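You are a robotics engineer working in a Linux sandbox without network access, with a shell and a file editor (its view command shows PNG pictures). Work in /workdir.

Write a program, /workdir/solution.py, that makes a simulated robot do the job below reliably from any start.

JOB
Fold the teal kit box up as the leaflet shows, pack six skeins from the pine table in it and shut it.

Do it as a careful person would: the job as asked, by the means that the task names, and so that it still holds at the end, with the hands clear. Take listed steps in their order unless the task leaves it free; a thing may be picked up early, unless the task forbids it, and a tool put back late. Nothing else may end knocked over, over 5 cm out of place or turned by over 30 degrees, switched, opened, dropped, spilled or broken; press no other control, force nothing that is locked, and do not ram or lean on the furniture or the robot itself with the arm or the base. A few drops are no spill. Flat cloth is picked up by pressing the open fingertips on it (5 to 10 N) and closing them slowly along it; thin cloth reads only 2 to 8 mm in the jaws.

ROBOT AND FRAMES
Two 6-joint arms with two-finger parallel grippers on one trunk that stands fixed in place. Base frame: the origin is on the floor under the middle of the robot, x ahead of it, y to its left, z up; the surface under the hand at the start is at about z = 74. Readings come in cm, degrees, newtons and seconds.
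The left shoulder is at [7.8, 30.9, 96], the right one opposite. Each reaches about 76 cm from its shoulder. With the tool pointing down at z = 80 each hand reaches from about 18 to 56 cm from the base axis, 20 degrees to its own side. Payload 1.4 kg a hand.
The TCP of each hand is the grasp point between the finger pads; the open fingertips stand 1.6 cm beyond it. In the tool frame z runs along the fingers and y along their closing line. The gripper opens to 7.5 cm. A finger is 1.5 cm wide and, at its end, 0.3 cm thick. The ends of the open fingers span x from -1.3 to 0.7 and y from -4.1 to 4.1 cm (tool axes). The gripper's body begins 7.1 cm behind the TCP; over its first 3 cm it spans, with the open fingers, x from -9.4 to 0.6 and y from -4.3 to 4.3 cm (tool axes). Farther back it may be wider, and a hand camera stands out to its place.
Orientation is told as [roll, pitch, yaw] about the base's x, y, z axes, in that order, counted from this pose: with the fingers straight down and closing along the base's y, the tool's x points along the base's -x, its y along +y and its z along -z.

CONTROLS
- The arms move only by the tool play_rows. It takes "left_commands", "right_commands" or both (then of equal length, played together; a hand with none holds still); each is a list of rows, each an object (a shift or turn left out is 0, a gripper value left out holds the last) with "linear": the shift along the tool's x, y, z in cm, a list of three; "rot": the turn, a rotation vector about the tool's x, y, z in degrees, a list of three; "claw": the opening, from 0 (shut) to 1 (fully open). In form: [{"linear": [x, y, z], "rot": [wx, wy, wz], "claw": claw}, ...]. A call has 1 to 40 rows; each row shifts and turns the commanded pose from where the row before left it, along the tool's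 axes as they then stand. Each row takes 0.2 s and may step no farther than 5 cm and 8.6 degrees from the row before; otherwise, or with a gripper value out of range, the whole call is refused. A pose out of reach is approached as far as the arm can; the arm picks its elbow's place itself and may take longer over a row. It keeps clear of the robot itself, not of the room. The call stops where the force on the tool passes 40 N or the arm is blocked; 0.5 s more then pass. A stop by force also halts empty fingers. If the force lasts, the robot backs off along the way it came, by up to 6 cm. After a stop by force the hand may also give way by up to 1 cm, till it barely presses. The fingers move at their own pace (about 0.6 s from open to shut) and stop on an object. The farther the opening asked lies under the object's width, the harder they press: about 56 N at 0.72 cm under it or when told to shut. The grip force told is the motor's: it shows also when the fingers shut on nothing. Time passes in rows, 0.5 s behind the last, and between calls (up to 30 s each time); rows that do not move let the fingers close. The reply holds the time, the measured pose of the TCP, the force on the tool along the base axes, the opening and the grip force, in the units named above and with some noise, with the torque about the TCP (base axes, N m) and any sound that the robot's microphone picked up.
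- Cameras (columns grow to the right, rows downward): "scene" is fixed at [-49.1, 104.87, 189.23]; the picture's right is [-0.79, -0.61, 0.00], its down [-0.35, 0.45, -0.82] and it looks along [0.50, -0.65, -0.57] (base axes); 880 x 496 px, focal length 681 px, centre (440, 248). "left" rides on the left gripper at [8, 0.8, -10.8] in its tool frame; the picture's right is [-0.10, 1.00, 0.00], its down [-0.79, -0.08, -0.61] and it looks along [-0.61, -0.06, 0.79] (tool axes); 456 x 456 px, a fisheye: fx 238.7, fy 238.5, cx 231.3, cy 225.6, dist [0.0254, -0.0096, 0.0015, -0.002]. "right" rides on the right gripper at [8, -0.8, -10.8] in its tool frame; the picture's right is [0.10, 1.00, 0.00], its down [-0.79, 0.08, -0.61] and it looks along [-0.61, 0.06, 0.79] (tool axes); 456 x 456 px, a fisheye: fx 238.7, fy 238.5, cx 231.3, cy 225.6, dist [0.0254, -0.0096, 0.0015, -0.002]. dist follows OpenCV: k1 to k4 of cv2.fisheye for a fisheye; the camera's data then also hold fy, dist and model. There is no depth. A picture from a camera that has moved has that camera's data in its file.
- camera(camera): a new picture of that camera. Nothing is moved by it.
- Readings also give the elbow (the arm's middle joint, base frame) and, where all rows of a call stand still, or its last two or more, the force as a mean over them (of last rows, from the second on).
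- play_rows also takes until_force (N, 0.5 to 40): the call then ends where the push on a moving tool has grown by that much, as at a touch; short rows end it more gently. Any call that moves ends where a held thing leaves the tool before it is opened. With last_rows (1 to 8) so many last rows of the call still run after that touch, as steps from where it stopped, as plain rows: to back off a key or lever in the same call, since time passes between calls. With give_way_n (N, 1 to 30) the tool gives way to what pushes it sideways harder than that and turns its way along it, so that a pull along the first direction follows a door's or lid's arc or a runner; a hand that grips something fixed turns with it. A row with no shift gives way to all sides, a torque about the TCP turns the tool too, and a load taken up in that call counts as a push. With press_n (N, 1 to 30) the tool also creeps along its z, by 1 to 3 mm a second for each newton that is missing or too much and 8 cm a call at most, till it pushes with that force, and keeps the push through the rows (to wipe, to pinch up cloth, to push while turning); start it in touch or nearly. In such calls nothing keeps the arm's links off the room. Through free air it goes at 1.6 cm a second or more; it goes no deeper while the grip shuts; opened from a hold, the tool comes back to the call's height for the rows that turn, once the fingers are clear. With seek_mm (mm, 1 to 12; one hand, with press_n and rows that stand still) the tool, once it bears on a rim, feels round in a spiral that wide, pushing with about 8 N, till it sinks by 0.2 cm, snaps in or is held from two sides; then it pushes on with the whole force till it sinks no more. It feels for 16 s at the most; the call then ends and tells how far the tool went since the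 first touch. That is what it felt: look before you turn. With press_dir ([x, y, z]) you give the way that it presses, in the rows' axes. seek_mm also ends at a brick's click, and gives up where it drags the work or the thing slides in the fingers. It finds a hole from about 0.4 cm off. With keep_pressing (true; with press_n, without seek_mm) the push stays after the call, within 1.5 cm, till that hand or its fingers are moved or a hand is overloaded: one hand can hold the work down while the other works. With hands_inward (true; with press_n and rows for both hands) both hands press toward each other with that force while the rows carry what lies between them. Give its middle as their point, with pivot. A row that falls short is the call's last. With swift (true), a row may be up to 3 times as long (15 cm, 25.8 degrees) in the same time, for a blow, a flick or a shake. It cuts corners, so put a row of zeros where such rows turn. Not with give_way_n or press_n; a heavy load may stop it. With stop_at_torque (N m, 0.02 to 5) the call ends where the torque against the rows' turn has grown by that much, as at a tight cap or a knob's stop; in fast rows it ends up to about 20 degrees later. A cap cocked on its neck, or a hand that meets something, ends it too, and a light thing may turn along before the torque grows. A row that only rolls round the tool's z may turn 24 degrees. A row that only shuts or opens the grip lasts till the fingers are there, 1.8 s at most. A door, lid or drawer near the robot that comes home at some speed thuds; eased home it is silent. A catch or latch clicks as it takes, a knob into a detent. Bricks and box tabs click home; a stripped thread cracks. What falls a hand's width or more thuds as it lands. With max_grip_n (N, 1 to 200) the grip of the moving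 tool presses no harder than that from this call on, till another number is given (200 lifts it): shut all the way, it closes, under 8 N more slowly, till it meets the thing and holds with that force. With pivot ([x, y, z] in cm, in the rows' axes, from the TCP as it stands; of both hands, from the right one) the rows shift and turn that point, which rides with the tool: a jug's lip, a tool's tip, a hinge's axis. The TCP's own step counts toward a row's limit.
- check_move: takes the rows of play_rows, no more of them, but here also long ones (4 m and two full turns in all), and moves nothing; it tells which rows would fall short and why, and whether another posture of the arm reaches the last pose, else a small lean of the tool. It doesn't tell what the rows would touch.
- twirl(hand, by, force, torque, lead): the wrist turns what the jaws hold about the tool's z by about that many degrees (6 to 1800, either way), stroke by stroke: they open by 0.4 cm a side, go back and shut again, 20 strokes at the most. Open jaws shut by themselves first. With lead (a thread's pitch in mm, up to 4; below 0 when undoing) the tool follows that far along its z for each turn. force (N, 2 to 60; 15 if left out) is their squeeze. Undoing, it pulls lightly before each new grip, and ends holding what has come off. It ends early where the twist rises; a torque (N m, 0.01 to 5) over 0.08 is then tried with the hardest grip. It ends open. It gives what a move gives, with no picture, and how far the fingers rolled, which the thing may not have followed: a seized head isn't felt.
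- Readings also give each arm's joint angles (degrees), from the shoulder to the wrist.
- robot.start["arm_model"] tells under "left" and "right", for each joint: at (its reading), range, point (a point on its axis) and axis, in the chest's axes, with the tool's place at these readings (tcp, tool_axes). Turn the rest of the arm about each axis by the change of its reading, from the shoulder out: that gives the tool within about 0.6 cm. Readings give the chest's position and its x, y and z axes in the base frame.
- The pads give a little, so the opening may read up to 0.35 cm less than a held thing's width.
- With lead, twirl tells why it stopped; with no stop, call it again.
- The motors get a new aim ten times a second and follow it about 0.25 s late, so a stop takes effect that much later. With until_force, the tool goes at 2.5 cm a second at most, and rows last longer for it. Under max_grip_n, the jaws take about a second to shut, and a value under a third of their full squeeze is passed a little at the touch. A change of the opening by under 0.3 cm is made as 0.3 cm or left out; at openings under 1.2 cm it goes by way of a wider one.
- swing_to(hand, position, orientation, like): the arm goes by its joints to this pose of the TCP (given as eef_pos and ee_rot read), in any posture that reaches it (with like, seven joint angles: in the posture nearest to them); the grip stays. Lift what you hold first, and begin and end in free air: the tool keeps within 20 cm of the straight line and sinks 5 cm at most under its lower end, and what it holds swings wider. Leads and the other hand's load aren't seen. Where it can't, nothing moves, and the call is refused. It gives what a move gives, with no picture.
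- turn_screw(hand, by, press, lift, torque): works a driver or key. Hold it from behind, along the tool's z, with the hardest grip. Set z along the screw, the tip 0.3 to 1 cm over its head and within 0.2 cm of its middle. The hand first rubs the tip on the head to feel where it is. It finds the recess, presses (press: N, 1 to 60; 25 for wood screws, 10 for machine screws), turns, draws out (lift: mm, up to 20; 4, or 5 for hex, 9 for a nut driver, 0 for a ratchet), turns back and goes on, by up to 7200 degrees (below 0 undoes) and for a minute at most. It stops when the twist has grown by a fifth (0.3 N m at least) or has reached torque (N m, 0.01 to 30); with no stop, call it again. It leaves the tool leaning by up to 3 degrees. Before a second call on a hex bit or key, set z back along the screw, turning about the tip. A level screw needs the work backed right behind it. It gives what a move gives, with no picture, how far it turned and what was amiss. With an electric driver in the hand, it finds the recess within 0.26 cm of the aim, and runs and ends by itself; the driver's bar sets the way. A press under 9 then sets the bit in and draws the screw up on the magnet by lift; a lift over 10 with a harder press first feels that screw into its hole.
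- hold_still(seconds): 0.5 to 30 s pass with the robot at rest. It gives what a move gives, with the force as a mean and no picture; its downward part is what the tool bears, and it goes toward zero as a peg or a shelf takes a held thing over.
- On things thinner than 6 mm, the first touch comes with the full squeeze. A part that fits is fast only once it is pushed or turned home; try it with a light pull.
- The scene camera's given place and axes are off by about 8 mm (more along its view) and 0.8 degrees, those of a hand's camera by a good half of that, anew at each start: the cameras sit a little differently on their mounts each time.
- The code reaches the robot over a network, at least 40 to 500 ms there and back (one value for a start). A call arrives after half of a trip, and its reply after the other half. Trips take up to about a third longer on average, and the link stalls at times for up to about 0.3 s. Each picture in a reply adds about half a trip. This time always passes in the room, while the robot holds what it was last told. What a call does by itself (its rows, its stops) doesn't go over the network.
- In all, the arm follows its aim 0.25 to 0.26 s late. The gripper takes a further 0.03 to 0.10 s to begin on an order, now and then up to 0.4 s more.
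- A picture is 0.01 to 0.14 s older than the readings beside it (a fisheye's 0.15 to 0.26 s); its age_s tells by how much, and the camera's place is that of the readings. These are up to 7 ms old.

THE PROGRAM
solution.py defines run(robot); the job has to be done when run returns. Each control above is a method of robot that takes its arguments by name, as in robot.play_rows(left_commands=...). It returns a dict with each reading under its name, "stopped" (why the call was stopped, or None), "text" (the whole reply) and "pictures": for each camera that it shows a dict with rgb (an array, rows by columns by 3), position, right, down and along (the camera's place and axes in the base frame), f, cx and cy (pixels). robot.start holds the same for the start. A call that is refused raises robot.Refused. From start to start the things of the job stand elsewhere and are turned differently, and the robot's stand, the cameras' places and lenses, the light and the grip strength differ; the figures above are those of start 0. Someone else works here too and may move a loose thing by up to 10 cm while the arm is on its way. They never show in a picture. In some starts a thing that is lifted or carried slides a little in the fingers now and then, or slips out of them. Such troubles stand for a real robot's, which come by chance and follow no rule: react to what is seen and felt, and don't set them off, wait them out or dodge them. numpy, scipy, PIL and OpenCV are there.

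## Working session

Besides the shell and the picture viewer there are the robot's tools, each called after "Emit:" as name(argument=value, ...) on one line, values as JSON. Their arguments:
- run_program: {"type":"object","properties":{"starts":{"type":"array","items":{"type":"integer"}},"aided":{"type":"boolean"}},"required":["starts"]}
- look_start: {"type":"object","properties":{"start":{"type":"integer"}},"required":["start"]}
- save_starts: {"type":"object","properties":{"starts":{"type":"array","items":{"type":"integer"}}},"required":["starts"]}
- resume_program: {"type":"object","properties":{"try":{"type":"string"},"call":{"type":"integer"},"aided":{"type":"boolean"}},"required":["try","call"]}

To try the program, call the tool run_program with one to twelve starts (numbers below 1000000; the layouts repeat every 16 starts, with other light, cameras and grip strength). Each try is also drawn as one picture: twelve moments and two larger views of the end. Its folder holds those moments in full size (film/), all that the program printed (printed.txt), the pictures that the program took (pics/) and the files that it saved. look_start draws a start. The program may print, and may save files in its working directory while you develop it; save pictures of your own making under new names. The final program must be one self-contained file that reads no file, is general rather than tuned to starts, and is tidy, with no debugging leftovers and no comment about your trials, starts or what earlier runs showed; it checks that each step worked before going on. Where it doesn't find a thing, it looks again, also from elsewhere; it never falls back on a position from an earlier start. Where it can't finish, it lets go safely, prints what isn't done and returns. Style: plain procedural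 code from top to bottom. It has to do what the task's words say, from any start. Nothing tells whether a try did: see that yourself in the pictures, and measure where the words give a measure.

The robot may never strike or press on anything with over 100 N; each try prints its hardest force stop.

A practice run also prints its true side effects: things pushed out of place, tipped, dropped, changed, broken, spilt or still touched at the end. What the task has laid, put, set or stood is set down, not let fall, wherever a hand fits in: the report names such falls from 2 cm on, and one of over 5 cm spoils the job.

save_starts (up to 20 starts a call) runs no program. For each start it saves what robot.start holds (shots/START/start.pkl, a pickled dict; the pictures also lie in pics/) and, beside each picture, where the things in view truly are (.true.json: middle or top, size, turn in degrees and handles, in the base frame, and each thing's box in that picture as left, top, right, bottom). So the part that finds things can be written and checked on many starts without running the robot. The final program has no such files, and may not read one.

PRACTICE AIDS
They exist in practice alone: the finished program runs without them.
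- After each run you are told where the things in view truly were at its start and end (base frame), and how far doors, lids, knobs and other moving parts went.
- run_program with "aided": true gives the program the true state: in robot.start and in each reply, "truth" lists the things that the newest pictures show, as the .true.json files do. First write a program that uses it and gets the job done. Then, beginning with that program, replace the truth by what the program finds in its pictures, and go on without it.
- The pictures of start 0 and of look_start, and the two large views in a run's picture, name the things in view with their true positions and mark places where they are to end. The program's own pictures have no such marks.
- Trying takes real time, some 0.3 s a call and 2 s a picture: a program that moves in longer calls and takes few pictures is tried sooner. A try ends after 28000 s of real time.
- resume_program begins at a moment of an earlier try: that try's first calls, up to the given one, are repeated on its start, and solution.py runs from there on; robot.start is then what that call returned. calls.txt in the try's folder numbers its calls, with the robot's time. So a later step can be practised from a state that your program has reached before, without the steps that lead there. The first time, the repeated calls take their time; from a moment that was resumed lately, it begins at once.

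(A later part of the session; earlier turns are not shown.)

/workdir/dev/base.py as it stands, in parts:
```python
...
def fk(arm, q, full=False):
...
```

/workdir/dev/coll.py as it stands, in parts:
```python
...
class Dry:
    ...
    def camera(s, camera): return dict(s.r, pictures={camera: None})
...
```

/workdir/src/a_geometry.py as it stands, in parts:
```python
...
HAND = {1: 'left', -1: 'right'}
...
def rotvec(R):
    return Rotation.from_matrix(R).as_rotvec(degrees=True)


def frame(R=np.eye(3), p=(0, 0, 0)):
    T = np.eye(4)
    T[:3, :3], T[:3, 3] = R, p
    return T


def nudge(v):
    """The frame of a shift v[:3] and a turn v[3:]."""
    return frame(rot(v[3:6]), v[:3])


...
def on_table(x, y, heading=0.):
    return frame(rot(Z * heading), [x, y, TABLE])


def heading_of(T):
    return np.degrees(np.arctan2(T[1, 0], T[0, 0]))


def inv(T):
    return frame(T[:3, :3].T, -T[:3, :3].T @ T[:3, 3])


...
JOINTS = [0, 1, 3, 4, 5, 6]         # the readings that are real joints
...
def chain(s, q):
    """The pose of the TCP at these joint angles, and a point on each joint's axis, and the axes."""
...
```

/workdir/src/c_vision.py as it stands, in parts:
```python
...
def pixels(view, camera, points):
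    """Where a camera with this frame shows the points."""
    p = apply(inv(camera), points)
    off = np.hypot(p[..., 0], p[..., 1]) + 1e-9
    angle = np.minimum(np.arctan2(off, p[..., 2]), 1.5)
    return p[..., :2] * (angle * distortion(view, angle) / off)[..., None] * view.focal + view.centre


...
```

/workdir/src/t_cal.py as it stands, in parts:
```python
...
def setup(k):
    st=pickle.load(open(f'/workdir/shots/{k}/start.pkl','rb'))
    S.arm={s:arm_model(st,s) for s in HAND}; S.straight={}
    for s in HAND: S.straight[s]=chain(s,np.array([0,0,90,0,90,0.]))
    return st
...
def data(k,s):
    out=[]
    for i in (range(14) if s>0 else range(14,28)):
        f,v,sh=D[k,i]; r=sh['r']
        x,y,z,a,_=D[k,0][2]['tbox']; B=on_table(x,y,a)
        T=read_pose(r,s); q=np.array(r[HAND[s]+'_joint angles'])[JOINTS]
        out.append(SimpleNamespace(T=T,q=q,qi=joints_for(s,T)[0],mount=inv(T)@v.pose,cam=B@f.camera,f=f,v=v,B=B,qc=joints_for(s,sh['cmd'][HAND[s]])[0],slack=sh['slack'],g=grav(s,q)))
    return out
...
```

```bash
cd /workdir; cat > src/t_cal3.py <<'E'
exec(open('/workdir/src/t_cal.py').read().split("if __name__")[0])
def jac(s,q):
    T,p,a=chain(s,q); return np.cross(a,T[:3,3]-p).T*np.pi/180,a.T
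ALL=[]
for k in (0,2,5,10,13,14):
    st=setup(k)
    for s in HAND:
        d=data(k,s)
        for o in d:
            o.Jp,o.Jr=jac(s,o.qi); o.sl=o.slack/np.array([.2,.65,.45,.3,.33,.3])
            E=inv(o.T)@o.cam@inv(o.mount); o.E=E
        ALL.append((k,s,d,jac(s,np.array(st[HAND[s]+'_joint angles'])[JOINTS])))
def skew(v): return np.array([[0,-v[2],v[1]],[v[2],0,-v[0]],[-v[1],v[0],0]])
def solve(extra_own,extra_shared,show=False):
    # linear model in tool axes
    rows=[];ys=[]
    n0=15+len(extra_own(ALL[0][2][0]).T); ns=len(extra_shared(ALL[0][2][0]).T); N=n0*len(ALL)+ns
    x=np.zeros(N)
    for it in range(3):
        rows=[];ys=[]
        for a,(k,s,d,J0) in enumerate(ALL):
            setup(k); v=x[a*n0:(a+1)*n0]
            for o in d:
                dq=v[6:12]+extra_own(o)@v[15:]+extra_shared(o)@x[N-ns:]
                T=frame(p=v[12:15])@o.T@inv(chain(s,o.qi)[0])@chain(s,o.qi+dq)[0]@nudge(v[:6])
                E=inv(T)@o.cam@inv(o.mount)
                R=o.T[:3,:3].T; J=np.r_[R@o.Jp,R@o.Jr*.4]
                A=np.zeros((6,N)); A[:,a*n0:(a+1)*n0]=np.c_[np.diag([1,1,1,.4,.4,.4]),J,np.r_[R,np.zeros((3,3))],J@extra_own(o)]; A[:,N-ns:]=J@extra_shared(o)
                rows.append(A); ys.append(np.r_[E[:3,3],rotvec(E[:3,:3])*.4])
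        A=np.concatenate(rows); y=np.concatenate(ys)
        pr=np.r_[np.tile(np.r_[[.3]*3,[.4]*3,[2.5]*6,[2]*3,[.3]*(n0-15)],len(ALL)),[5]*ns]; w=(.07/pr)**2
        dx=np.linalg.solve(A.T@A+np.diag(w),A.T@y-w*x); x+=dx
    r=(y-A@dx).reshape(len(ALL),14,6)
    print('pos',np.sqrt((r[...,:3]**2).mean((1,2))).round(2),'rot',(np.sqrt((r[...,3:]**2).mean((1,2)))/.4).round(2),'\n shared',x[N-ns:].round(2))
    if show:
        for a,(k,s,d,J0) in enumerate(ALL):
            v=x[a*n0:(a+1)*n0]; print(k,s,v[:6].round(2),v[6:12].round(1),v[12:15].round(2),'start err',(J0[0]@v[6:12]+v[12:15]).round(2),'mean err',np.mean([o.Jp@v[6:12]+v[12:15] for o in d],0).round(2),v[15:].round(2))
    return x,r
none=lambda o:np.zeros((6,0))
solve(none,lambda o:np.zeros((6,1)))
solve(none,lambda o:np.diag(o.sl),True)
solve(none,lambda o:np.c_[np.diag(o.sl),np.diag(o.g)])
x,r=solve(none,lambda o:np.c_[np.diag(o.sl),np.diag(o.g),np.diag(np.tanh(o.g/.1))],True)
print(r.mean(0).round(2))
solve(lambda o:np.diag(o.sl),lambda o:np.c_[np.diag(o.sl),np.diag(o.g)],True)
E
python3 src/t_cal3.py
```

```text
pos [0.11 0.08 0.12 0.14 0.13 0.12 0.16 0.09 0.13 0.12 0.12 0.13] rot [0.18 0.18 0.27 0.33 0.22 0.21 0.32 0.21 0.25 0.19 0.24 0.23] 
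 shared [0.]
pos [0.09 0.07 0.1  0.12 0.11 0.1  0.13 0.07 0.1  0.1  0.1  0.11] rot [0.15 0.17 0.21 0.28 0.21 0.17 0.32 0.15 0.2  0.16 0.22 0.2 ] 
 shared [-0.16 -0.11 -0.06 -0.04 -0.09 -0.06]
0 1 [ 0.25 -0.03  0.23  0.1   0.32  0.03] [-0.4  0.5 -1.3 -2.7  0.1 -1.2] [-1.7  -0.06 -0.29] start err [-0.22  0.99 -0.18] mean err [-0.14 -0.8  -0.02] []
0 -1 [ 0.59 -0.09 -0.8   0.27 -0.17 -0.13] [ 0.4  0.5  0.7 -1.9  0.7 -5.6] [-0.24  0.28  0.51] start err [ 0.15 -0.51 -0.06] mean err [ 0.27  0.48 -0.21] []
2 1 [ 0.37 -0.53 -0.25  0.1  -0.02  0.08] [-0.6  0.4  0.9 -4.4  0.2 -0.1] [-1.46 -0.25  0.61] start err [-0.04 -0.72 -0.25] mean err [-0.1  -0.69 -0.03] []
2 -1 [ 0.03  0.75  0.   -0.07 -0.07 -0.03] [-0.2  0.1  0.7 -1.7  0.3  2.9] [-0.45 -0.16  0.11] start err [-0.04 -0.1  -0.32] mean err [-0.18 -0.03 -0.24] []
5 1 [ 0.    0.05  0.03  0.    0.15 -0.05] [-0.6  0.3  0.1  2.2 -1.8  1.8] [ 1.14  0.45 -0.22] start err [ 0.38 -0.41 -0.31] mean err [ 0.23  0.95 -0.47] []
5 -1 [ 0.06  0.66 -0.84 -0.1  -0.33 -0.07] [ 0.3 -0.   0.3  2.4  1.7  0.8] [ 1.12  0.1  -0.24] start err [ 0.16 -0.57 -0.24] mean err [ 0.36 -0.76 -0.43] []
10 1 [ 0.15 -0.34 -0.04 -0.4   0.1   0.01] [0.3 0.1 0.1 0.1 2.3 1.5] [-0.04 -0.19 -0.09] start err [ 0.    0.25 -0.22] mean err [ 0.09  0.2  -0.25] []
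10 -1 [ 0.46  0.14  0.03  0.13  0.01 -0.07] [ 0.5 -0.5  0.6  0.2 -0.3 -1.9] [ 0.56 -0.34 -0.49] start err [ 0.42 -0.06 -0.48] mean err [ 0.12 -0.19 -0.37] []
13 1 [-0.26  0.05  0.24 -0.32  0.24 -0.07] [ 0.3 -0.5  1.6  0.3  0.1  2.4] [ 0.98  0.49 -0.15] start err [ 0.19  0.67 -0.47] mean err [ 0.09  0.79 -0.5 ] []
13 -1 [-0.24  0.37  0.55 -0.2  -0.2  -0.02] [-1.   0.4  0.7  1.4 -0.4  1. ] [ 0.67  0.33 -0.19] start err [ 0.14 -0.25 -0.53] mean err [ 0.29 -0.69 -0.8 ] []
14 1 [-0.19 -0.09  0.53  0.37 -0.23  0.07] [-0.  -0.2  0.6 -0.  -0.6 -2.2] [ 0.28  0.19 -0.1 ] start err [ 0.02  0.33 -0.2 ] mean err [ 0.12  0.27 -0.21] []
14 -1 [-0.03 -0.03  0.69  0.07 -0.2  -0.06] [-0.3  1.  -0.   4.3 -0.9 -2.5] [ 1.62 -0.27 -0.01] start err [ 0.07 -1.33 -0.22] mean err [ 0.32 -1.41 -0.76] []
pos [0.1  0.06 0.1  0.12 0.11 0.09 0.13 0.07 0.1  0.1  0.1  0.1 ] rot [0.14 0.18 0.2  0.28 0.22 0.18 0.32 0.14 0.2  0.17 0.2  0.2 ] 
 shared [-0.17 -0.11 -0.04 -0.01 -0.06 -0.05  0.    0.04  0.04  0.33  0.53  0.26]
pos [0.1  0.06 0.1  0.12 0.1  0.09 0.13 0.07 0.1  0.1  0.1  0.1 ] rot [0.14 0.17 0.2  0.27 0.22 0.18 0.32 0.14 0.2  0.17 0.2  0.2 ] 
 shared [-0.17 -0.11 -0.04 -0.01 -0.05 -0.05  0.    0.04  0.01  0.26  0.44  0.24  0.   -0.31  0.37  0.69  0.03  2.38]
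0 1 [ 0.24 -0.03  0.31  0.09  0.32  0.03] [-0.4  0.3 -1.7 -3.4  0.  -1.2] [-1.68 -0.07 -0.27] start err [0.22 1.18 0.01] mean err [ 0.25 -1.1   0.32] []
0 -1 [ 0.58 -0.1  -0.72  0.27 -0.16 -0.13] [ 0.3  0.3  0.4 -2.6  0.6 -5.7] [-0.24  0.31  0.52] start err [ 0.49 -0.77  0.14] mean err [0.66 0.78 0.13] []
2 1 [ 0.37 -0.53 -0.17  0.1  -0.01  0.08] [-0.6  0.2  0.5 -5.1  0.2 -0.1] [-1.45 -0.26  0.62] start err [ 0.37 -1.   -0.03] mean err [ 0.29 -1.    0.31] []
2 -1 [ 0.03  0.74  0.09 -0.06 -0.06 -0.03] [-0.2 -0.1  0.3 -2.4  0.3  2.8] [-0.44 -0.16  0.13] start err [ 0.46 -0.06 -0.11] mean err [0.22 0.27 0.1 ] []
5 1 [-0.    0.06  0.12  0.    0.16 -0.05] [-0.6  0.1 -0.3  1.5 -1.8  1.8] [ 1.16  0.44 -0.2 ] start err [ 0.84 -0.18 -0.11] mean err [ 0.63  0.64 -0.13] []
5 -1 [ 0.05  0.65 -0.76 -0.09 -0.32 -0.07] [ 0.3 -0.2 -0.1  1.7  1.6  0.8] [ 1.13  0.11 -0.22] start err [ 0.62 -0.37 -0.02] mean err [ 0.76 -0.45 -0.1 ] []
10 1 [ 0.15 -0.33  0.05 -0.41  0.11  0.01] [ 0.2 -0.1 -0.3 -0.6  2.3  1.5] [-0.03 -0.2  -0.07] start err [ 0.48  0.1  -0.01] mean err [ 0.49 -0.1   0.09] []
10 -1 [ 0.46  0.13  0.11  0.13  0.01 -0.07] [ 0.5 -0.7  0.2 -0.5 -0.4 -1.9] [ 0.57 -0.33 -0.46] start err [ 0.82 -0.24 -0.29] mean err [ 0.52  0.11 -0.03] []
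13 1 [-0.27  0.06  0.32 -0.32  0.25 -0.07] [ 0.3 -0.7  1.2 -0.4  0.1  2.4] [ 1.    0.49 -0.13] start err [ 0.6   0.39 -0.23] mean err [ 0.49  0.49 -0.16] []
13 -1 [-0.25  0.37  0.63 -0.2  -0.19 -0.02] [-1.   0.2  0.3  0.7 -0.5  1. ] [ 0.68  0.33 -0.17] start err [ 0.54 -0.04 -0.32] mean err [ 0.69 -0.38 -0.46] []
14 1 [-0.2  -0.09  0.61  0.37 -0.22  0.07] [-0.1 -0.4  0.2 -0.7 -0.6 -2.2] [ 0.3   0.17 -0.07] start err [0.41 0.11 0.01] mean err [ 0.52 -0.03  0.13] []
14 -1 [-0.04 -0.03  0.77  0.07 -0.2  -0.06] [-0.4  0.8 -0.4  3.6 -1.  -2.5] [ 1.63 -0.25  0.02] start err [ 0.49 -1.06  0.01] mean err [ 0.72 -1.1  -0.41] []
[[ 0.04 -0.    0.04  0.01 -0.05  0.01]
 [ 0.01 -0.    0.01  0.    0.04  0.01]
 [-0.06  0.01 -0.09 -0.01  0.01 -0.01]
 [-0.02 -0.01 -0.05 -0.    0.02 -0.02]
 [ 0.   -0.07 -0.01 -0.05  0.04 -0.02]
 [-0.07  0.   -0.04 -0.    0.02  0.01]
 [ 0.11 -0.03 -0.12 -0.02 -0.06 -0.03]
 [-0.04 -0.05  0.04 -0.03  0.01 -0.02]
 [-0.05  0.04  0.05 -0.   -0.01  0.02]
 [ 0.03  0.04 -0.    0.04 -0.05  0.01]
 [ 0.02  0.    0.13  0.    0.13  0.01]
 [ 0.02  0.02 -0.04  0.01 -0.04  0.01]
 [-0.02  0.04  0.05  0.04  0.01  0.03]
 [ 0.03  0.02  0.05  0.01 -0.07  0.02]]
pos [0.09 0.06 0.1  0.12 0.1  0.08 0.13 0.07 0.1  0.1  0.09 0.09] rot [0.14 0.16 0.19 0.26 0.22 0.18 0.32 0.14 0.21 0.17 0.2  0.21] 
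 shared [-0.17 -0.11 -0.04 -0.01 -0.06 -0.05  0.    0.04  0.04  0.33  0.52  0.18]
0 1 [ 0.25 -0.03  0.3   0.12  0.31  0.03] [-0.4 -0.2 -1.3 -2.8  0.1 -1.2] [-1.63 -0.11 -0.34] start err [-0.13  0.95  0.04] mean err [-0.01 -0.89  0.4 ] [ 0.02  0.04 -0.01  0.   -0.01  0.01]
0 -1 [ 0.61 -0.08 -0.74  0.27 -0.16 -0.13] [ 0.3  0.1  0.4 -1.8  0.6 -5.7] [-0.25  0.3   0.48] start err [ 0.21 -0.56  0.22] mean err [0.42 0.58 0.21] [0.05 0.03 0.07 0.06 0.05 0.01]
2 1 [ 0.37 -0.53 -0.11  0.11 -0.02  0.08] [-0.6 -0.1  0.7 -4.4  0.2 -0.1] [-1.44 -0.29  0.63] start err [ 0.04 -0.78  0.12] mean err [ 0.02 -0.77  0.45] [ 0.01 -0.01 -0.01 -0.05 -0.08 -0.07]
2 -1 [ 0.04  0.75  0.12 -0.06 -0.05 -0.03] [-0.2 -0.3  0.4 -1.7  0.3  2.8] [-0.47 -0.14  0.14] start err [ 0.07 -0.09  0.02] mean err [-0.05  0.05  0.21] [ 0.01 -0.04 -0.02 -0.06 -0.01 -0.11]
5 1 [-0.    0.05  0.1   0.03  0.16 -0.05] [-0.6 -0.2 -0.2  2.3 -1.8  1.8] [ 1.15  0.41 -0.29] start err [ 0.47 -0.38 -0.05] mean err [ 0.36  0.86 -0.05] [-0.01  0.03 -0.   -0.04  0.02  0.06]
5 -1 [ 0.05  0.66 -0.72 -0.08 -0.31 -0.07] [ 0.2 -0.3 -0.1  2.5  1.6  0.7] [ 1.04  0.1  -0.18] start err [ 0.27 -0.54  0.14] mean err [ 0.49 -0.67  0.02] [-0.02 -0.03  0.04 -0.02 -0.    0.02]
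10 1 [ 0.13 -0.33  0.01 -0.4   0.09  0.01] [ 0.2 -0.3 -0.2  0.2  2.3  1.4] [-0.08 -0.19 -0.1 ] start err [0.12 0.22 0.08] mean err [0.21 0.11 0.16] [-0.04  0.05  0.09  0.08  0.05  0.  ]
10 -1 [ 0.45  0.13  0.09  0.12 -0.   -0.07] [ 0.5 -1.1  0.7  0.  -0.3 -1.9] [ 0.61 -0.31 -0.47] start err [ 0.47 -0.01 -0.26] mean err [ 0.24 -0.1   0.04] [-0.01  0.01 -0.03  0.02 -0.01  0.01]
13 1 [-0.29  0.06  0.33 -0.33  0.25 -0.07] [ 0.3 -1.   1.7  0.1  0.1  2.4] [ 1.01  0.48 -0.06] start err [ 0.27  0.62 -0.15] mean err [ 0.2   0.71 -0.09] [-0.03 -0.06 -0.06 -0.01 -0.02 -0.03]
13 -1 [-0.24  0.38  0.61 -0.22 -0.19 -0.03] [-1.  -0.1  0.5  1.4 -0.4  1. ] [ 0.68  0.36 -0.24] start err [ 0.19 -0.21 -0.26] mean err [ 0.43 -0.59 -0.39] [ 0.02  0.03  0.01 -0.    0.04  0.01]
14 1 [-0.19 -0.09  0.62  0.38 -0.22  0.07] [-0.  -0.8  0.7 -0.2 -0.6 -2.2] [ 0.35  0.14 -0.08] start err [0.07 0.3  0.07] mean err [0.25 0.19 0.22] [ 0.04 -0.01 -0.04 -0.01 -0.03  0.01]
14 -1 [-0.07 -0.04  0.77  0.08 -0.19 -0.06] [-0.4  0.5  0.   4.  -1.  -2.6] [ 1.63 -0.26  0.09] start err [ 0.15 -1.27  0.08] mean err [ 0.43 -1.33 -0.35] [-0.04 -0.04 -0.03  0.02  0.01  0.07]
```

```bash
cd /workdir; cat > src/t_cal4.py <<'E'
exec(open('/workdir/src/t_cal.py').read().split("if __name__")[0])
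for k in (0,2,5,10,13,14):
    st=setup(k)
    for s in HAND:
        d=data(k,s); e=np.array([o.qc-o.qi for o in d]); sl=np.array([o.slack for o in d])/np.array([.2,.65,.45,.3,.33,.3]); g=np.array([o.g for o in d])
        out=[]
        for j in range(6):
            A=np.c_[sl[:,j],np.ones(14)]; c=np.linalg.lstsq(A,e[:,j],rcond=None)[0]; out.append([*c,(e[:,j]-A@c).std()])
        print(k,s,'drag',np.array(out)[:,0].round(2),'bias',np.array(out)[:,1].round(2),'res',np.array(out)[:,2].round(2))
        if k in(0,13) and s==1:
            for a,b,c in zip(e,sl,g): print('     ',a.round(2),b.round(1),c.round(1))
E
python3 src/t_cal4.py; python3 - <<'E'
import pickle
st=pickle.load(open('/workdir/shots/0/start.pkl','rb')); print({k:v for k,v in st.items() if k not in('pictures','arm_model','truth')}); print({k:v for k,v in st['pictures']['left'].items() if k!='rgb'})
d=pickle.load(open('/workdir/runs/054_start0/shots.pkl','rb'))['shots']; print(d[3]['r']); print(d[3]['truth'][:3])
E
```

```text
0 1 drag [0.18 0.59 0.25 0.1  0.41 0.26] bias [ 0.06 -0.4   0.43 -0.2  -0.02 -0.01] res [0.17 0.27 0.42 0.34 0.16 0.18]
      [ 0.32  0.35 -0.66  0.56 -0.26 -0.18] [ 1.  1. -1.  1. -1. -1.] [ 0.   9.4  5.1  0.3  0.  -0. ]
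      [ 0.04 -1.19  0.74 -0.28 -0.39  0.25] [ 1. -1.  1. -1. -1.  1.] [ 0.   9.1  5.2  0.4  0.1 -0. ]
      [-0.13 -0.39  0.51 -0.24 -0.28  0.36] [-1.   0.8  1.   1.  -1.   1. ] [0.  9.1 5.  0.2 0.1 0. ]
      [-0.19  0.61  0.7  -0.2  -0.56 -0.14] [ 1.  1.  1. -1. -1.  1.] [0.  9.1 5.1 0.6 0.3 0. ]
      [ 0.44 -0.9   0.28  0.    0.54 -0.18] [ 1. -1.  1. -1.  1. -1.] [0.  8.7 4.9 0.2 0.  0. ]
      [-0.22  0.46 -0.12 -0.32  0.05  0.26] [-1.   1.  -0.6 -0.1  1.   1. ] [ 0.  10.   5.   0.2 -0.  -0. ]
      [ 0.02  0.46  0.31 -0.7   0.43  0.38] [-1.  1. -1. -1.  1.  1.] [ 0.  11.   5.3  0.5 -0.1  0. ]
      [ 0.41  0.18  0.23  0.26 -0.21 -0.43] [ 1.  1. -1.  1. -1. -1.] [ 0.  11.4  5.2  0.4  0.1 -0. ]
      [-0.05 -0.83  0.36 -0.14 -0.51  0.14] [-1. -1.  1. -1. -1.  1.] [ 0.  10.3  5.6  0.8  0.3 -0. ]
      [ 0.22  0.21  0.18 -0.27  0.42  0.44] [ 1.  1. -1.  1.  1.  1.] [ 0.  10.3  5.5  0.7 -0.  -0. ]
      [ 0.43 -0.45  1.49  0.13  0.51  0.  ] [ 1.  1.  1.  0.  1. -1.] [ 0.  10.1  5.   0.3 -0.1 -0. ]
      [-0.2   0.17  0.96 -0.79 -0.59  0.34] [-1.  1. -1.  1. -1.  1.] [ 0.  12.2  4.9  0.1  0.2  0. ]
      [ 0.17 -0.96  0.7  -0.55 -0.63 -0.58] [ 1. -1.  1. -1. -1. -1.] [ 0.   9.2  5.1  0.9  0.3 -0. ]
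      [ 0.3   0.15  0.36 -0.25  0.4  -0.08] [ 1.   1.  -1.   1.   1.  -0.3] [ 0.   9.4  5.1  0.3  0.  -0. ]
0 -1 drag [0.12 0.65 0.35 0.31 0.33 0.35] bias [ 0.03 -0.18  0.09  0.01 -0.07  0.01] res [0.13 0.32 0.49 0.27 0.13 0.17]
2 1 drag [0.13 0.78 0.45 0.11 0.25 0.24] bias [ 0.03 -0.14  0.05 -0.05  0.01  0.03] res [0.09 0.2  0.43 0.33 0.13 0.11]
2 -1 drag [0.19 0.57 0.3  0.18 0.28 0.41] bias [ 0.08 -0.19  0.19 -0.19  0.02  0.09] res [0.1  0.19 0.41 0.36 0.18 0.13]
5 1 drag [0.2  0.78 0.45 0.17 0.28 0.33] bias [-0.01 -0.21  0.04 -0.16 -0.05 -0.09] res [0.11 0.23 0.37 0.27 0.13 0.14]
5 -1 drag [0.23 0.6  0.27 0.25 0.34 0.33] bias [-0.01 -0.12  0.17 -0.13 -0.12  0.07] res [0.1  0.27 0.51 0.37 0.13 0.14]
10 1 drag [0.24 0.64 0.22 0.22 0.34 0.27] bias [ 0.08 -0.17  0.2  -0.21  0.01  0.01] res [0.13 0.29 0.36 0.27 0.15 0.16]
10 -1 drag [0.21 0.69 0.38 0.12 0.26 0.35] bias [ 0.02 -0.16  0.23 -0.22 -0.02 -0.04] res [0.11 0.19 0.33 0.31 0.13 0.13]
13 1 drag [0.17 0.83 0.42 0.26 0.28 0.33] bias [ 0.01 -0.32  0.4  -0.35 -0.05  0.01] res [0.16 0.25 0.46 0.29 0.15 0.17]
      [-0.16  0.62 -0.32 -0.02 -0.28 -0.46] [ 1.  1. -1.  1. -1. -1.] [ 0.   9.4  5.1  0.3  0.  -0. ]
      [ 0.06 -1.35  1.15 -0.58 -0.33  0.17] [ 1. -1.  1. -1. -1.  1.] [ 0.   9.1  5.2  0.4  0.1 -0. ]
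      [-0.22  0.34  0.79 -0.18 -0.07  0.35] [-1.   0.8  1.   1.  -1.   1. ] [ 0.   9.1  5.   0.2  0.1 -0. ]
      [ 0.22  0.96  0.74 -0.57 -0.57  0.14] [ 1.  1.  1. -1. -1.  1.] [ 0.   9.1  5.1  0.6  0.3 -0. ]
      [ 0.22 -0.96  0.71 -0.48  0.24 -0.3 ] [ 1. -1.  1. -1.  1. -1.] [ 0.   8.7  4.9  0.2 -0.  -0. ]
      [-0.1   0.73 -0.37 -0.14 -0.05  0.38] [-1.   1.  -0.6 -0.1  1.   1. ] [ 0.  10.   5.   0.2 -0.   0. ]
      [-0.35  0.34  0.31 -0.57  0.16  0.13] [-1.  1. -1. -1.  1.  1.] [ 0.  11.   5.3  0.5 -0.1 -0. ]
      [ 0.24  0.2   0.52 -0.38 -0.16 -0.23] [ 1.  1. -1.  1. -1. -1.] [ 0.  11.4  5.2  0.4  0.1  0. ]
      [-0.09 -1.33  1.33 -1.21 -0.35  0.6 ] [-1. -1.  1. -1. -1.  1.] [ 0.  10.3  5.6  0.8  0.3 -0. ]
      [ 0.36  0.77 -1.    0.58  0.4   0.45] [ 1.  1. -1.  1.  1.  1.] [ 0.  10.2  5.5  0.7 -0.   0. ]
      [-0.03  0.66  0.62 -0.38  0.23 -0.44] [ 1.  1.  1.  0.  1. -1.] [ 0.  10.   5.   0.3 -0.1  0. ]
      [-0.05  0.07  0.84 -0.44 -0.49  0.3 ] [-1.  1. -1.  1. -1.  1.] [ 0.  12.2  4.9  0.1  0.2 -0. ]
      [ 0.32 -0.95  0.52 -0.36 -0.37 -0.42] [ 1. -1.  1. -1. -1. -1.] [ 0.   9.2  5.1  0.9  0.3 -0. ]
      [ 0.47  0.32 -0.02 -0.2   0.4   0.3 ] [ 1.   1.  -1.   1.   1.  -0.3] [ 0.   9.4  5.1  0.3  0.  -0. ]
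13 -1 drag [0.16 0.62 0.24 0.13 0.39 0.24] bias [-0.06 -0.21  0.32 -0.19 -0.04  0.  ] res [0.11 0.24 0.42 0.27 0.15 0.18]
14 1 drag [0.13 0.65 0.31 0.36 0.36 0.29] bias [ 0.06 -0.08 -0.08 -0.04 -0.03  0.07] res [0.15 0.24 0.4  0.29 0.13 0.16]
14 -1 drag [0.11 0.83 0.53 0.38 0.26 0.32] bias [-0.01 -0.3   0.04  0.09 -0.13 -0.07] res [0.1  0.18 0.42 0.3  0.18 0.15]
{'stopped': None, 'text': 'time: 0.0\nleft_eef_pos: [28.47, 43.61, 95.2]\nleft_ee_rot: [0.7, 0.0, 0.3]\nleft_force: [0.7, 0.4, -0.2]\nleft_ft_torque: [0.01, -0.01, 0.01]\nleft_opening: 7.5\nleft_gripper_force: 0.0\nleft_joint angles: [-26.5, 6.4, 0.0, 104.2, 69.1, 90.7, -26.2]\nleft_elbow: [10.51, 32.21, 122.21]\nright_eef_pos: [23.77, -48.88, 99.5]\nright_ee_rot: [-0.7, 0.2, -0.3]\nright_force: [0.0, 0.2, -0.1]\nright_ft_torque: [0.0, -0.02, -0.03]\nright_opening: 7.5\nright_gripper_force: 0.0\nright_joint angles: [-40.1, 3.9, 0.0, 97.2, 78.6, 90.6, -39.8]\nright_elbow: [8.91, -32.4, 122.3]\nchest position: [-0.01, 0.0, 95.99]\nchest axes: [[1.0, -0.0004, 0.0], [0.0004, 1.0, 0.0], [0.0, 0.0, 1.0]]', 'time': 0.0, 'left_eef_pos': [28.47, 43.61, 95.2], 'left_ee_rot': [0.7, 0.0, 0.3], 'left_force': [0.7, 0.4, -0.2], 'left_ft_torque': [0.01, -0.01, 0.01], 'left_opening': 7.5, 'left_gripper_force': 0.0, 'left_joint angles': [-26.5, 6.4, 0.0, 104.2, 69.1, 90.7, -26.2], 'left_elbow': [10.51, 32.21, 122.21], 'right_eef_pos': [23.77, -48.88, 99.5], 'right_ee_rot': [-0.7, 0.2, -0.3], 'right_force': [0.0, 0.2, -0.1], 'right_ft_torque': [0.0, -0.02, -0.03], 'right_opening': 7.5, 'right_gripper_force': 0.0, 'right_joint angles': [-40.1, 3.9, 0.0, 97.2, 78.6, 90.6, -39.8], 'right_elbow': [8.91, -32.4, 122.3], 'chest position': [-0.01, 0.0, 95.99], 'chest axes': [[1.0, -0.0004, 0.0], [0.0004, 1.0, 0.0], [0.0, 0.0, 1.0]]}
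{'position': array([ 20.46,  44.21, 105.97]), 'right': array([0.0928, 0.9956, 0.0133]), 'down': array([ 0.7873, -0.0817,  0.6111]), 'along': array([ 0.6095, -0.0462, -0.7914]), 'f': 238.7, 'cx': 231.3, 'cy': 225.6, 'fy': 238.5, 'dist': array([ 0.0254, -0.0096,  0.0015, -0.002 ]), 'model': 'fisheye', 'age_s': 0.182}
{'stopped': None, 'text': "time: 12.6\nleft_eef_pos: [38.99, 3.7, 89.32]\nleft_ee_rot: [-37.9, -0.1, 0.0]\nleft_force: [1.5, -0.9, 1.1]\nleft_ft_torque: [0.07, 0.03, -0.05]\nleft_opening: 7.5\nleft_gripper_force: 0.1\nleft_joint angles: [23.3, 29.7, 0.0, 95.9, 37.2, 55.7, 28.6]\nleft_elbow: [19.9, 24.0, 118.91]\nright_eef_pos: [30.28, -27.74, 96.32]\nright_ee_rot: [0.5, -0.3, 30.1]\nright_force: [-1.4, -0.6, -0.7]\nright_ft_torque: [-0.02, -0.02, 0.02]\nright_opening: 7.5\nright_gripper_force: 0.1\nright_joint angles: [8.7, 2.7, 0.0, 105.6, 71.6, 89.5, -21.4]\nright_elbow: [9.18, -29.51, 122.4]\nleft joints allow a turn about the tool's z of: [150.0, -90.0]\nchest position: [-0.01, 0.0, 95.99]\nchest axes: [[1.0, 0.0, 0.0], [0.0, 1.0, 0.0], [0.0, 0.0, 1.0]]", 'time': 12.6, 'left_eef_pos': [38.99, 3.7, 89.32], 'left_ee_rot': [-37.9, -0.1, 0.0], 'left_force': [1.5, -0.9, 1.1], 'left_ft_torque': [0.07, 0.03, -0.05], 'left_opening': 7.5, 'left_gripper_force': 0.1, 'left_joint angles': [23.3, 29.7, 0.0, 95.9, 37.2, 55.7, 28.6], 'left_elbow': [19.9, 24.0, 118.91], 'right_eef_pos': [30.28, -27.74, 96.32], 'right_ee_rot': [0.5, -0.3, 30.1], 'right_force': [-1.4, -0.6, -0.7], 'right_ft_torque': [-0.02, -0.02, 0.02], 'right_opening': 7.5, 'right_gripper_force': 0.1, 'right_joint angles': [8.7, 2.7, 0.0, 105.6, 71.6, 89.5, -21.4], 'right_elbow': [9.18, -29.51, 122.4], "left joints allow a turn about the tool's z of": [150.0, -90.0], 'chest position': [-0.01, 0.0, 95.99],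 'chest axes': [[1.0, 0.0, 0.0], [0.0, 1.0, 0.0], [0.0, 0.0, 1.0]]}
[{'name': 'teal kit box', 'centre': [45.6, -8.0, 74.1], 'size': [19.3, 13.8, 0.3], 'yaw': -67.0, 'tilt': 0, 'foot_top_z': [74.0, 74.3]}, {'name': 'skein', 'centre': [35.0, -28.5, 75.3], 'size': [4.8, 4.7, 2.7], 'yaw': -88.0, 'tilt': 0, 'foot_top_z': [74.0, 76.7]}, {'name': 'teal kit box inside', 'top': [45.8, -8.0, 74.3], 'size': [16.6, 10.1], 'yaw': -67.0}]
```

```bash
cd /workdir
cat > src/t_cal5.py <<'E'
exec(open('/workdir/src/t_cal.py').read().split("if __name__")[0])
PLAY=np.array([.16,.11,.05,.04,.08,.06])
def jac(s,q):
    T,p,a=chain(s,q); return np.cross(a,T[:3,3]-p).T*np.pi/180,a.T
# linearised about the full solution; box pose unknown and shared
L=[]; ims=[]
prior=np.r_[[.4]*3,[.25]*3,.6,.6,.8,2.5,2,3,1,.4,.4]
for k in (0,2,5,10,13,14):
    st=setup(k); shots=pickle.load(open(f'/workdir/runs/054_start{k}/shots.pkl','rb'))['shots']
    for s in HAND:
        d=data(k,s)
        for o in d: o.sl=o.slack/np.array([.2,.65,.45,.3,.33,.3])
        def res(v):
            r=[]
            for o in d:
                T=frame(p=v[12:15])@o.T@inv(chain(s,o.qi)[0])@chain(s,o.qi+v[6:12]-PLAY*o.sl)[0]@nudge(v[:6])
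                E=inv(T)@on_table(*v[15:18])@o.f.camera@inv(o.mount); r.append(np.r_[E[:3,3],rotvec(E[:3,:3])*.45])
            return np.concatenate(r)
        B=d[0].B; v0=np.r_[np.zeros(15),B[0,3],B[1,3],heading_of(B)]
        o=least_squares(lambda v:np.r_[res(v)/.1,v[:15]/prior],v0); v=o.x
        L.append((o.jac[:84].reshape(14,6,18),o.fun[:84].reshape(14,6),v))
        print(k,s,(v[15:]-v0[15:]).round(2),v[:15].round(2))
        pic=shots[1 if s>0 else 15]['pic']; view=d[1].v; w=3.75
        K=5;x0,y0=150,185
        im=np.clip(255*(cv2.resize(pic['rgb'][y0:y0+50,x0:x0+170],None,fx=K,fy=K,interpolation=cv2.INTER_CUBIC)/255.)**.6,0,255).astype(np.uint8)
        for sg in (-1,1):
            P=np.array([[.7,sg*w,-3],[.7,sg*w,1.6],[.7,sg*(w+.3),1.6],[-.6,sg*(w+.3),1.6],[-.6,sg*w,1.6],[.7,sg*w,1.6]])
            uv=(pixels(view,nudge(v[:6])@d[1].mount,P)-[x0,y0]+.5)*K
            cv2.polylines(im,[np.int32(uv)],False,(255,0,0),1)
        ims.append(im)
cv2.imwrite('/workdir/tmp/v.png',np.vstack([np.hstack(ims[i:i+2]) for i in range(0,12,2)])[:,:,::-1])
def cv(sub):
    e=[]
    for J,r,v in L:
        A=J[sub].reshape(-1,18); W=np.diag(np.r_[prior**-2.,0,0,0])
        dx=np.linalg.solve(A.T@A+W,-A.T@r[sub].ravel()-W@v)
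        # error of the TCP itself (mount excluded) against the full solution, and of the camera
        t=dx.copy(); t[:6]=0
        e.append([np.sqrt(((J@t)[:,:3]**2).sum(1).mean())*.1,np.sqrt(((r+J@dx)[:,:3]**2).sum(1).mean())*.1])
    return np.mean(e,0)
sub=[0]
for n in range(9):
    b=min((cv(sub+[i]).sum(),i) for i in range(13) if i not in sub); sub.append(b[1]); print(sub,cv(sub).round(3))
E
python3 src/t_cal5.py
```

```text
0 1 [ 1.4  -0.19 -0.42] [ 0.24 -0.04  0.24  0.1   0.28  0.01 -0.    0.39 -1.   -2.93  0.11 -1.24 -0.    0.   -0.21]
0 -1 [ 0.37 -0.56 -0.38] [ 0.59 -0.09 -0.82  0.25 -0.14 -0.04 -0.    0.38  0.56 -1.57  0.66 -5.71 -0.   -0.    0.31]
2 1 [ 1.11 -0.   -0.57] [ 0.37 -0.53 -0.28  0.09 -0.01  0.02  0.01  0.31  0.65 -4.04  0.22 -0.16  0.   -0.    0.4 ]
2 -1 [0.4  0.24 0.17] [ 0.04  0.75  0.01 -0.06 -0.06 -0.   -0.    0.13  0.51 -1.56  0.32  2.82  0.   -0.    0.06]
5 1 [-1.45 -0.84 -0.55] [ 0.    0.05  0.05  0.01  0.15 -0.01  0.    0.35  0.06  2.22 -1.74  1.86 -0.    0.   -0.19]
5 -1 [-0.96 -0.25 -0.22] [ 0.07  0.67 -0.8  -0.08 -0.29 -0.02 -0.    0.1   0.25  2.34  1.64  0.72  0.   -0.   -0.16]
10 1 [0.16 0.3  0.19] [ 0.16 -0.34 -0.02 -0.37  0.1   0.   -0.    0.13  0.07  0.12  2.34  1.43  0.    0.   -0.07]
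10 -1 [-0.17  0.16 -0.47] [ 0.48  0.15  0.06  0.12  0.   -0.02 -0.   -0.26  0.42  0.09 -0.3  -2.    0.   -0.   -0.34]
13 1 [-0.73 -0.38  0.28] [-0.25  0.05  0.27 -0.28  0.23 -0.02  0.   -0.22  1.21  0.46  0.14  2.48  0.   -0.   -0.1 ]
13 -1 [-1.12  0.24  1.  ] [-0.24  0.38  0.57 -0.19 -0.18 -0.   -0.    0.44  0.61  1.42 -0.42  0.97  0.   -0.   -0.19]
14 1 [-0.28 -0.24 -0.09] [-0.18 -0.1   0.53  0.33 -0.2   0.02  0.   -0.07  0.43  0.02 -0.6  -2.32  0.    0.   -0.08]
14 -1 [-1.83  0.41  0.4 ] [-0.04 -0.02  0.68  0.06 -0.17 -0.02 -0.    0.84  0.12  4.26 -0.96 -2.62  0.   -0.   -0.07]
[0, 3] [0.342 0.276]
[0, 3, 8] [0.143 0.218]
[0, 3, 8, 2] [0.113 0.209]
[0, 3, 8, 2, 11] [0.096 0.199]
[0, 3, 8, 2, 11, 4] [0.079 0.188]
[0, 3, 8, 2, 11, 4, 7] [0.078 0.184]
[0, 3, 8, 2, 11, 4, 7, 12] [0.071 0.188]
[0, 3, 8, 2, 11, 4, 7, 12, 6] [0.057 0.187]
[0, 3, 8, 2, 11, 4, 7, 12, 6, 10] [0.036 0.181]
```

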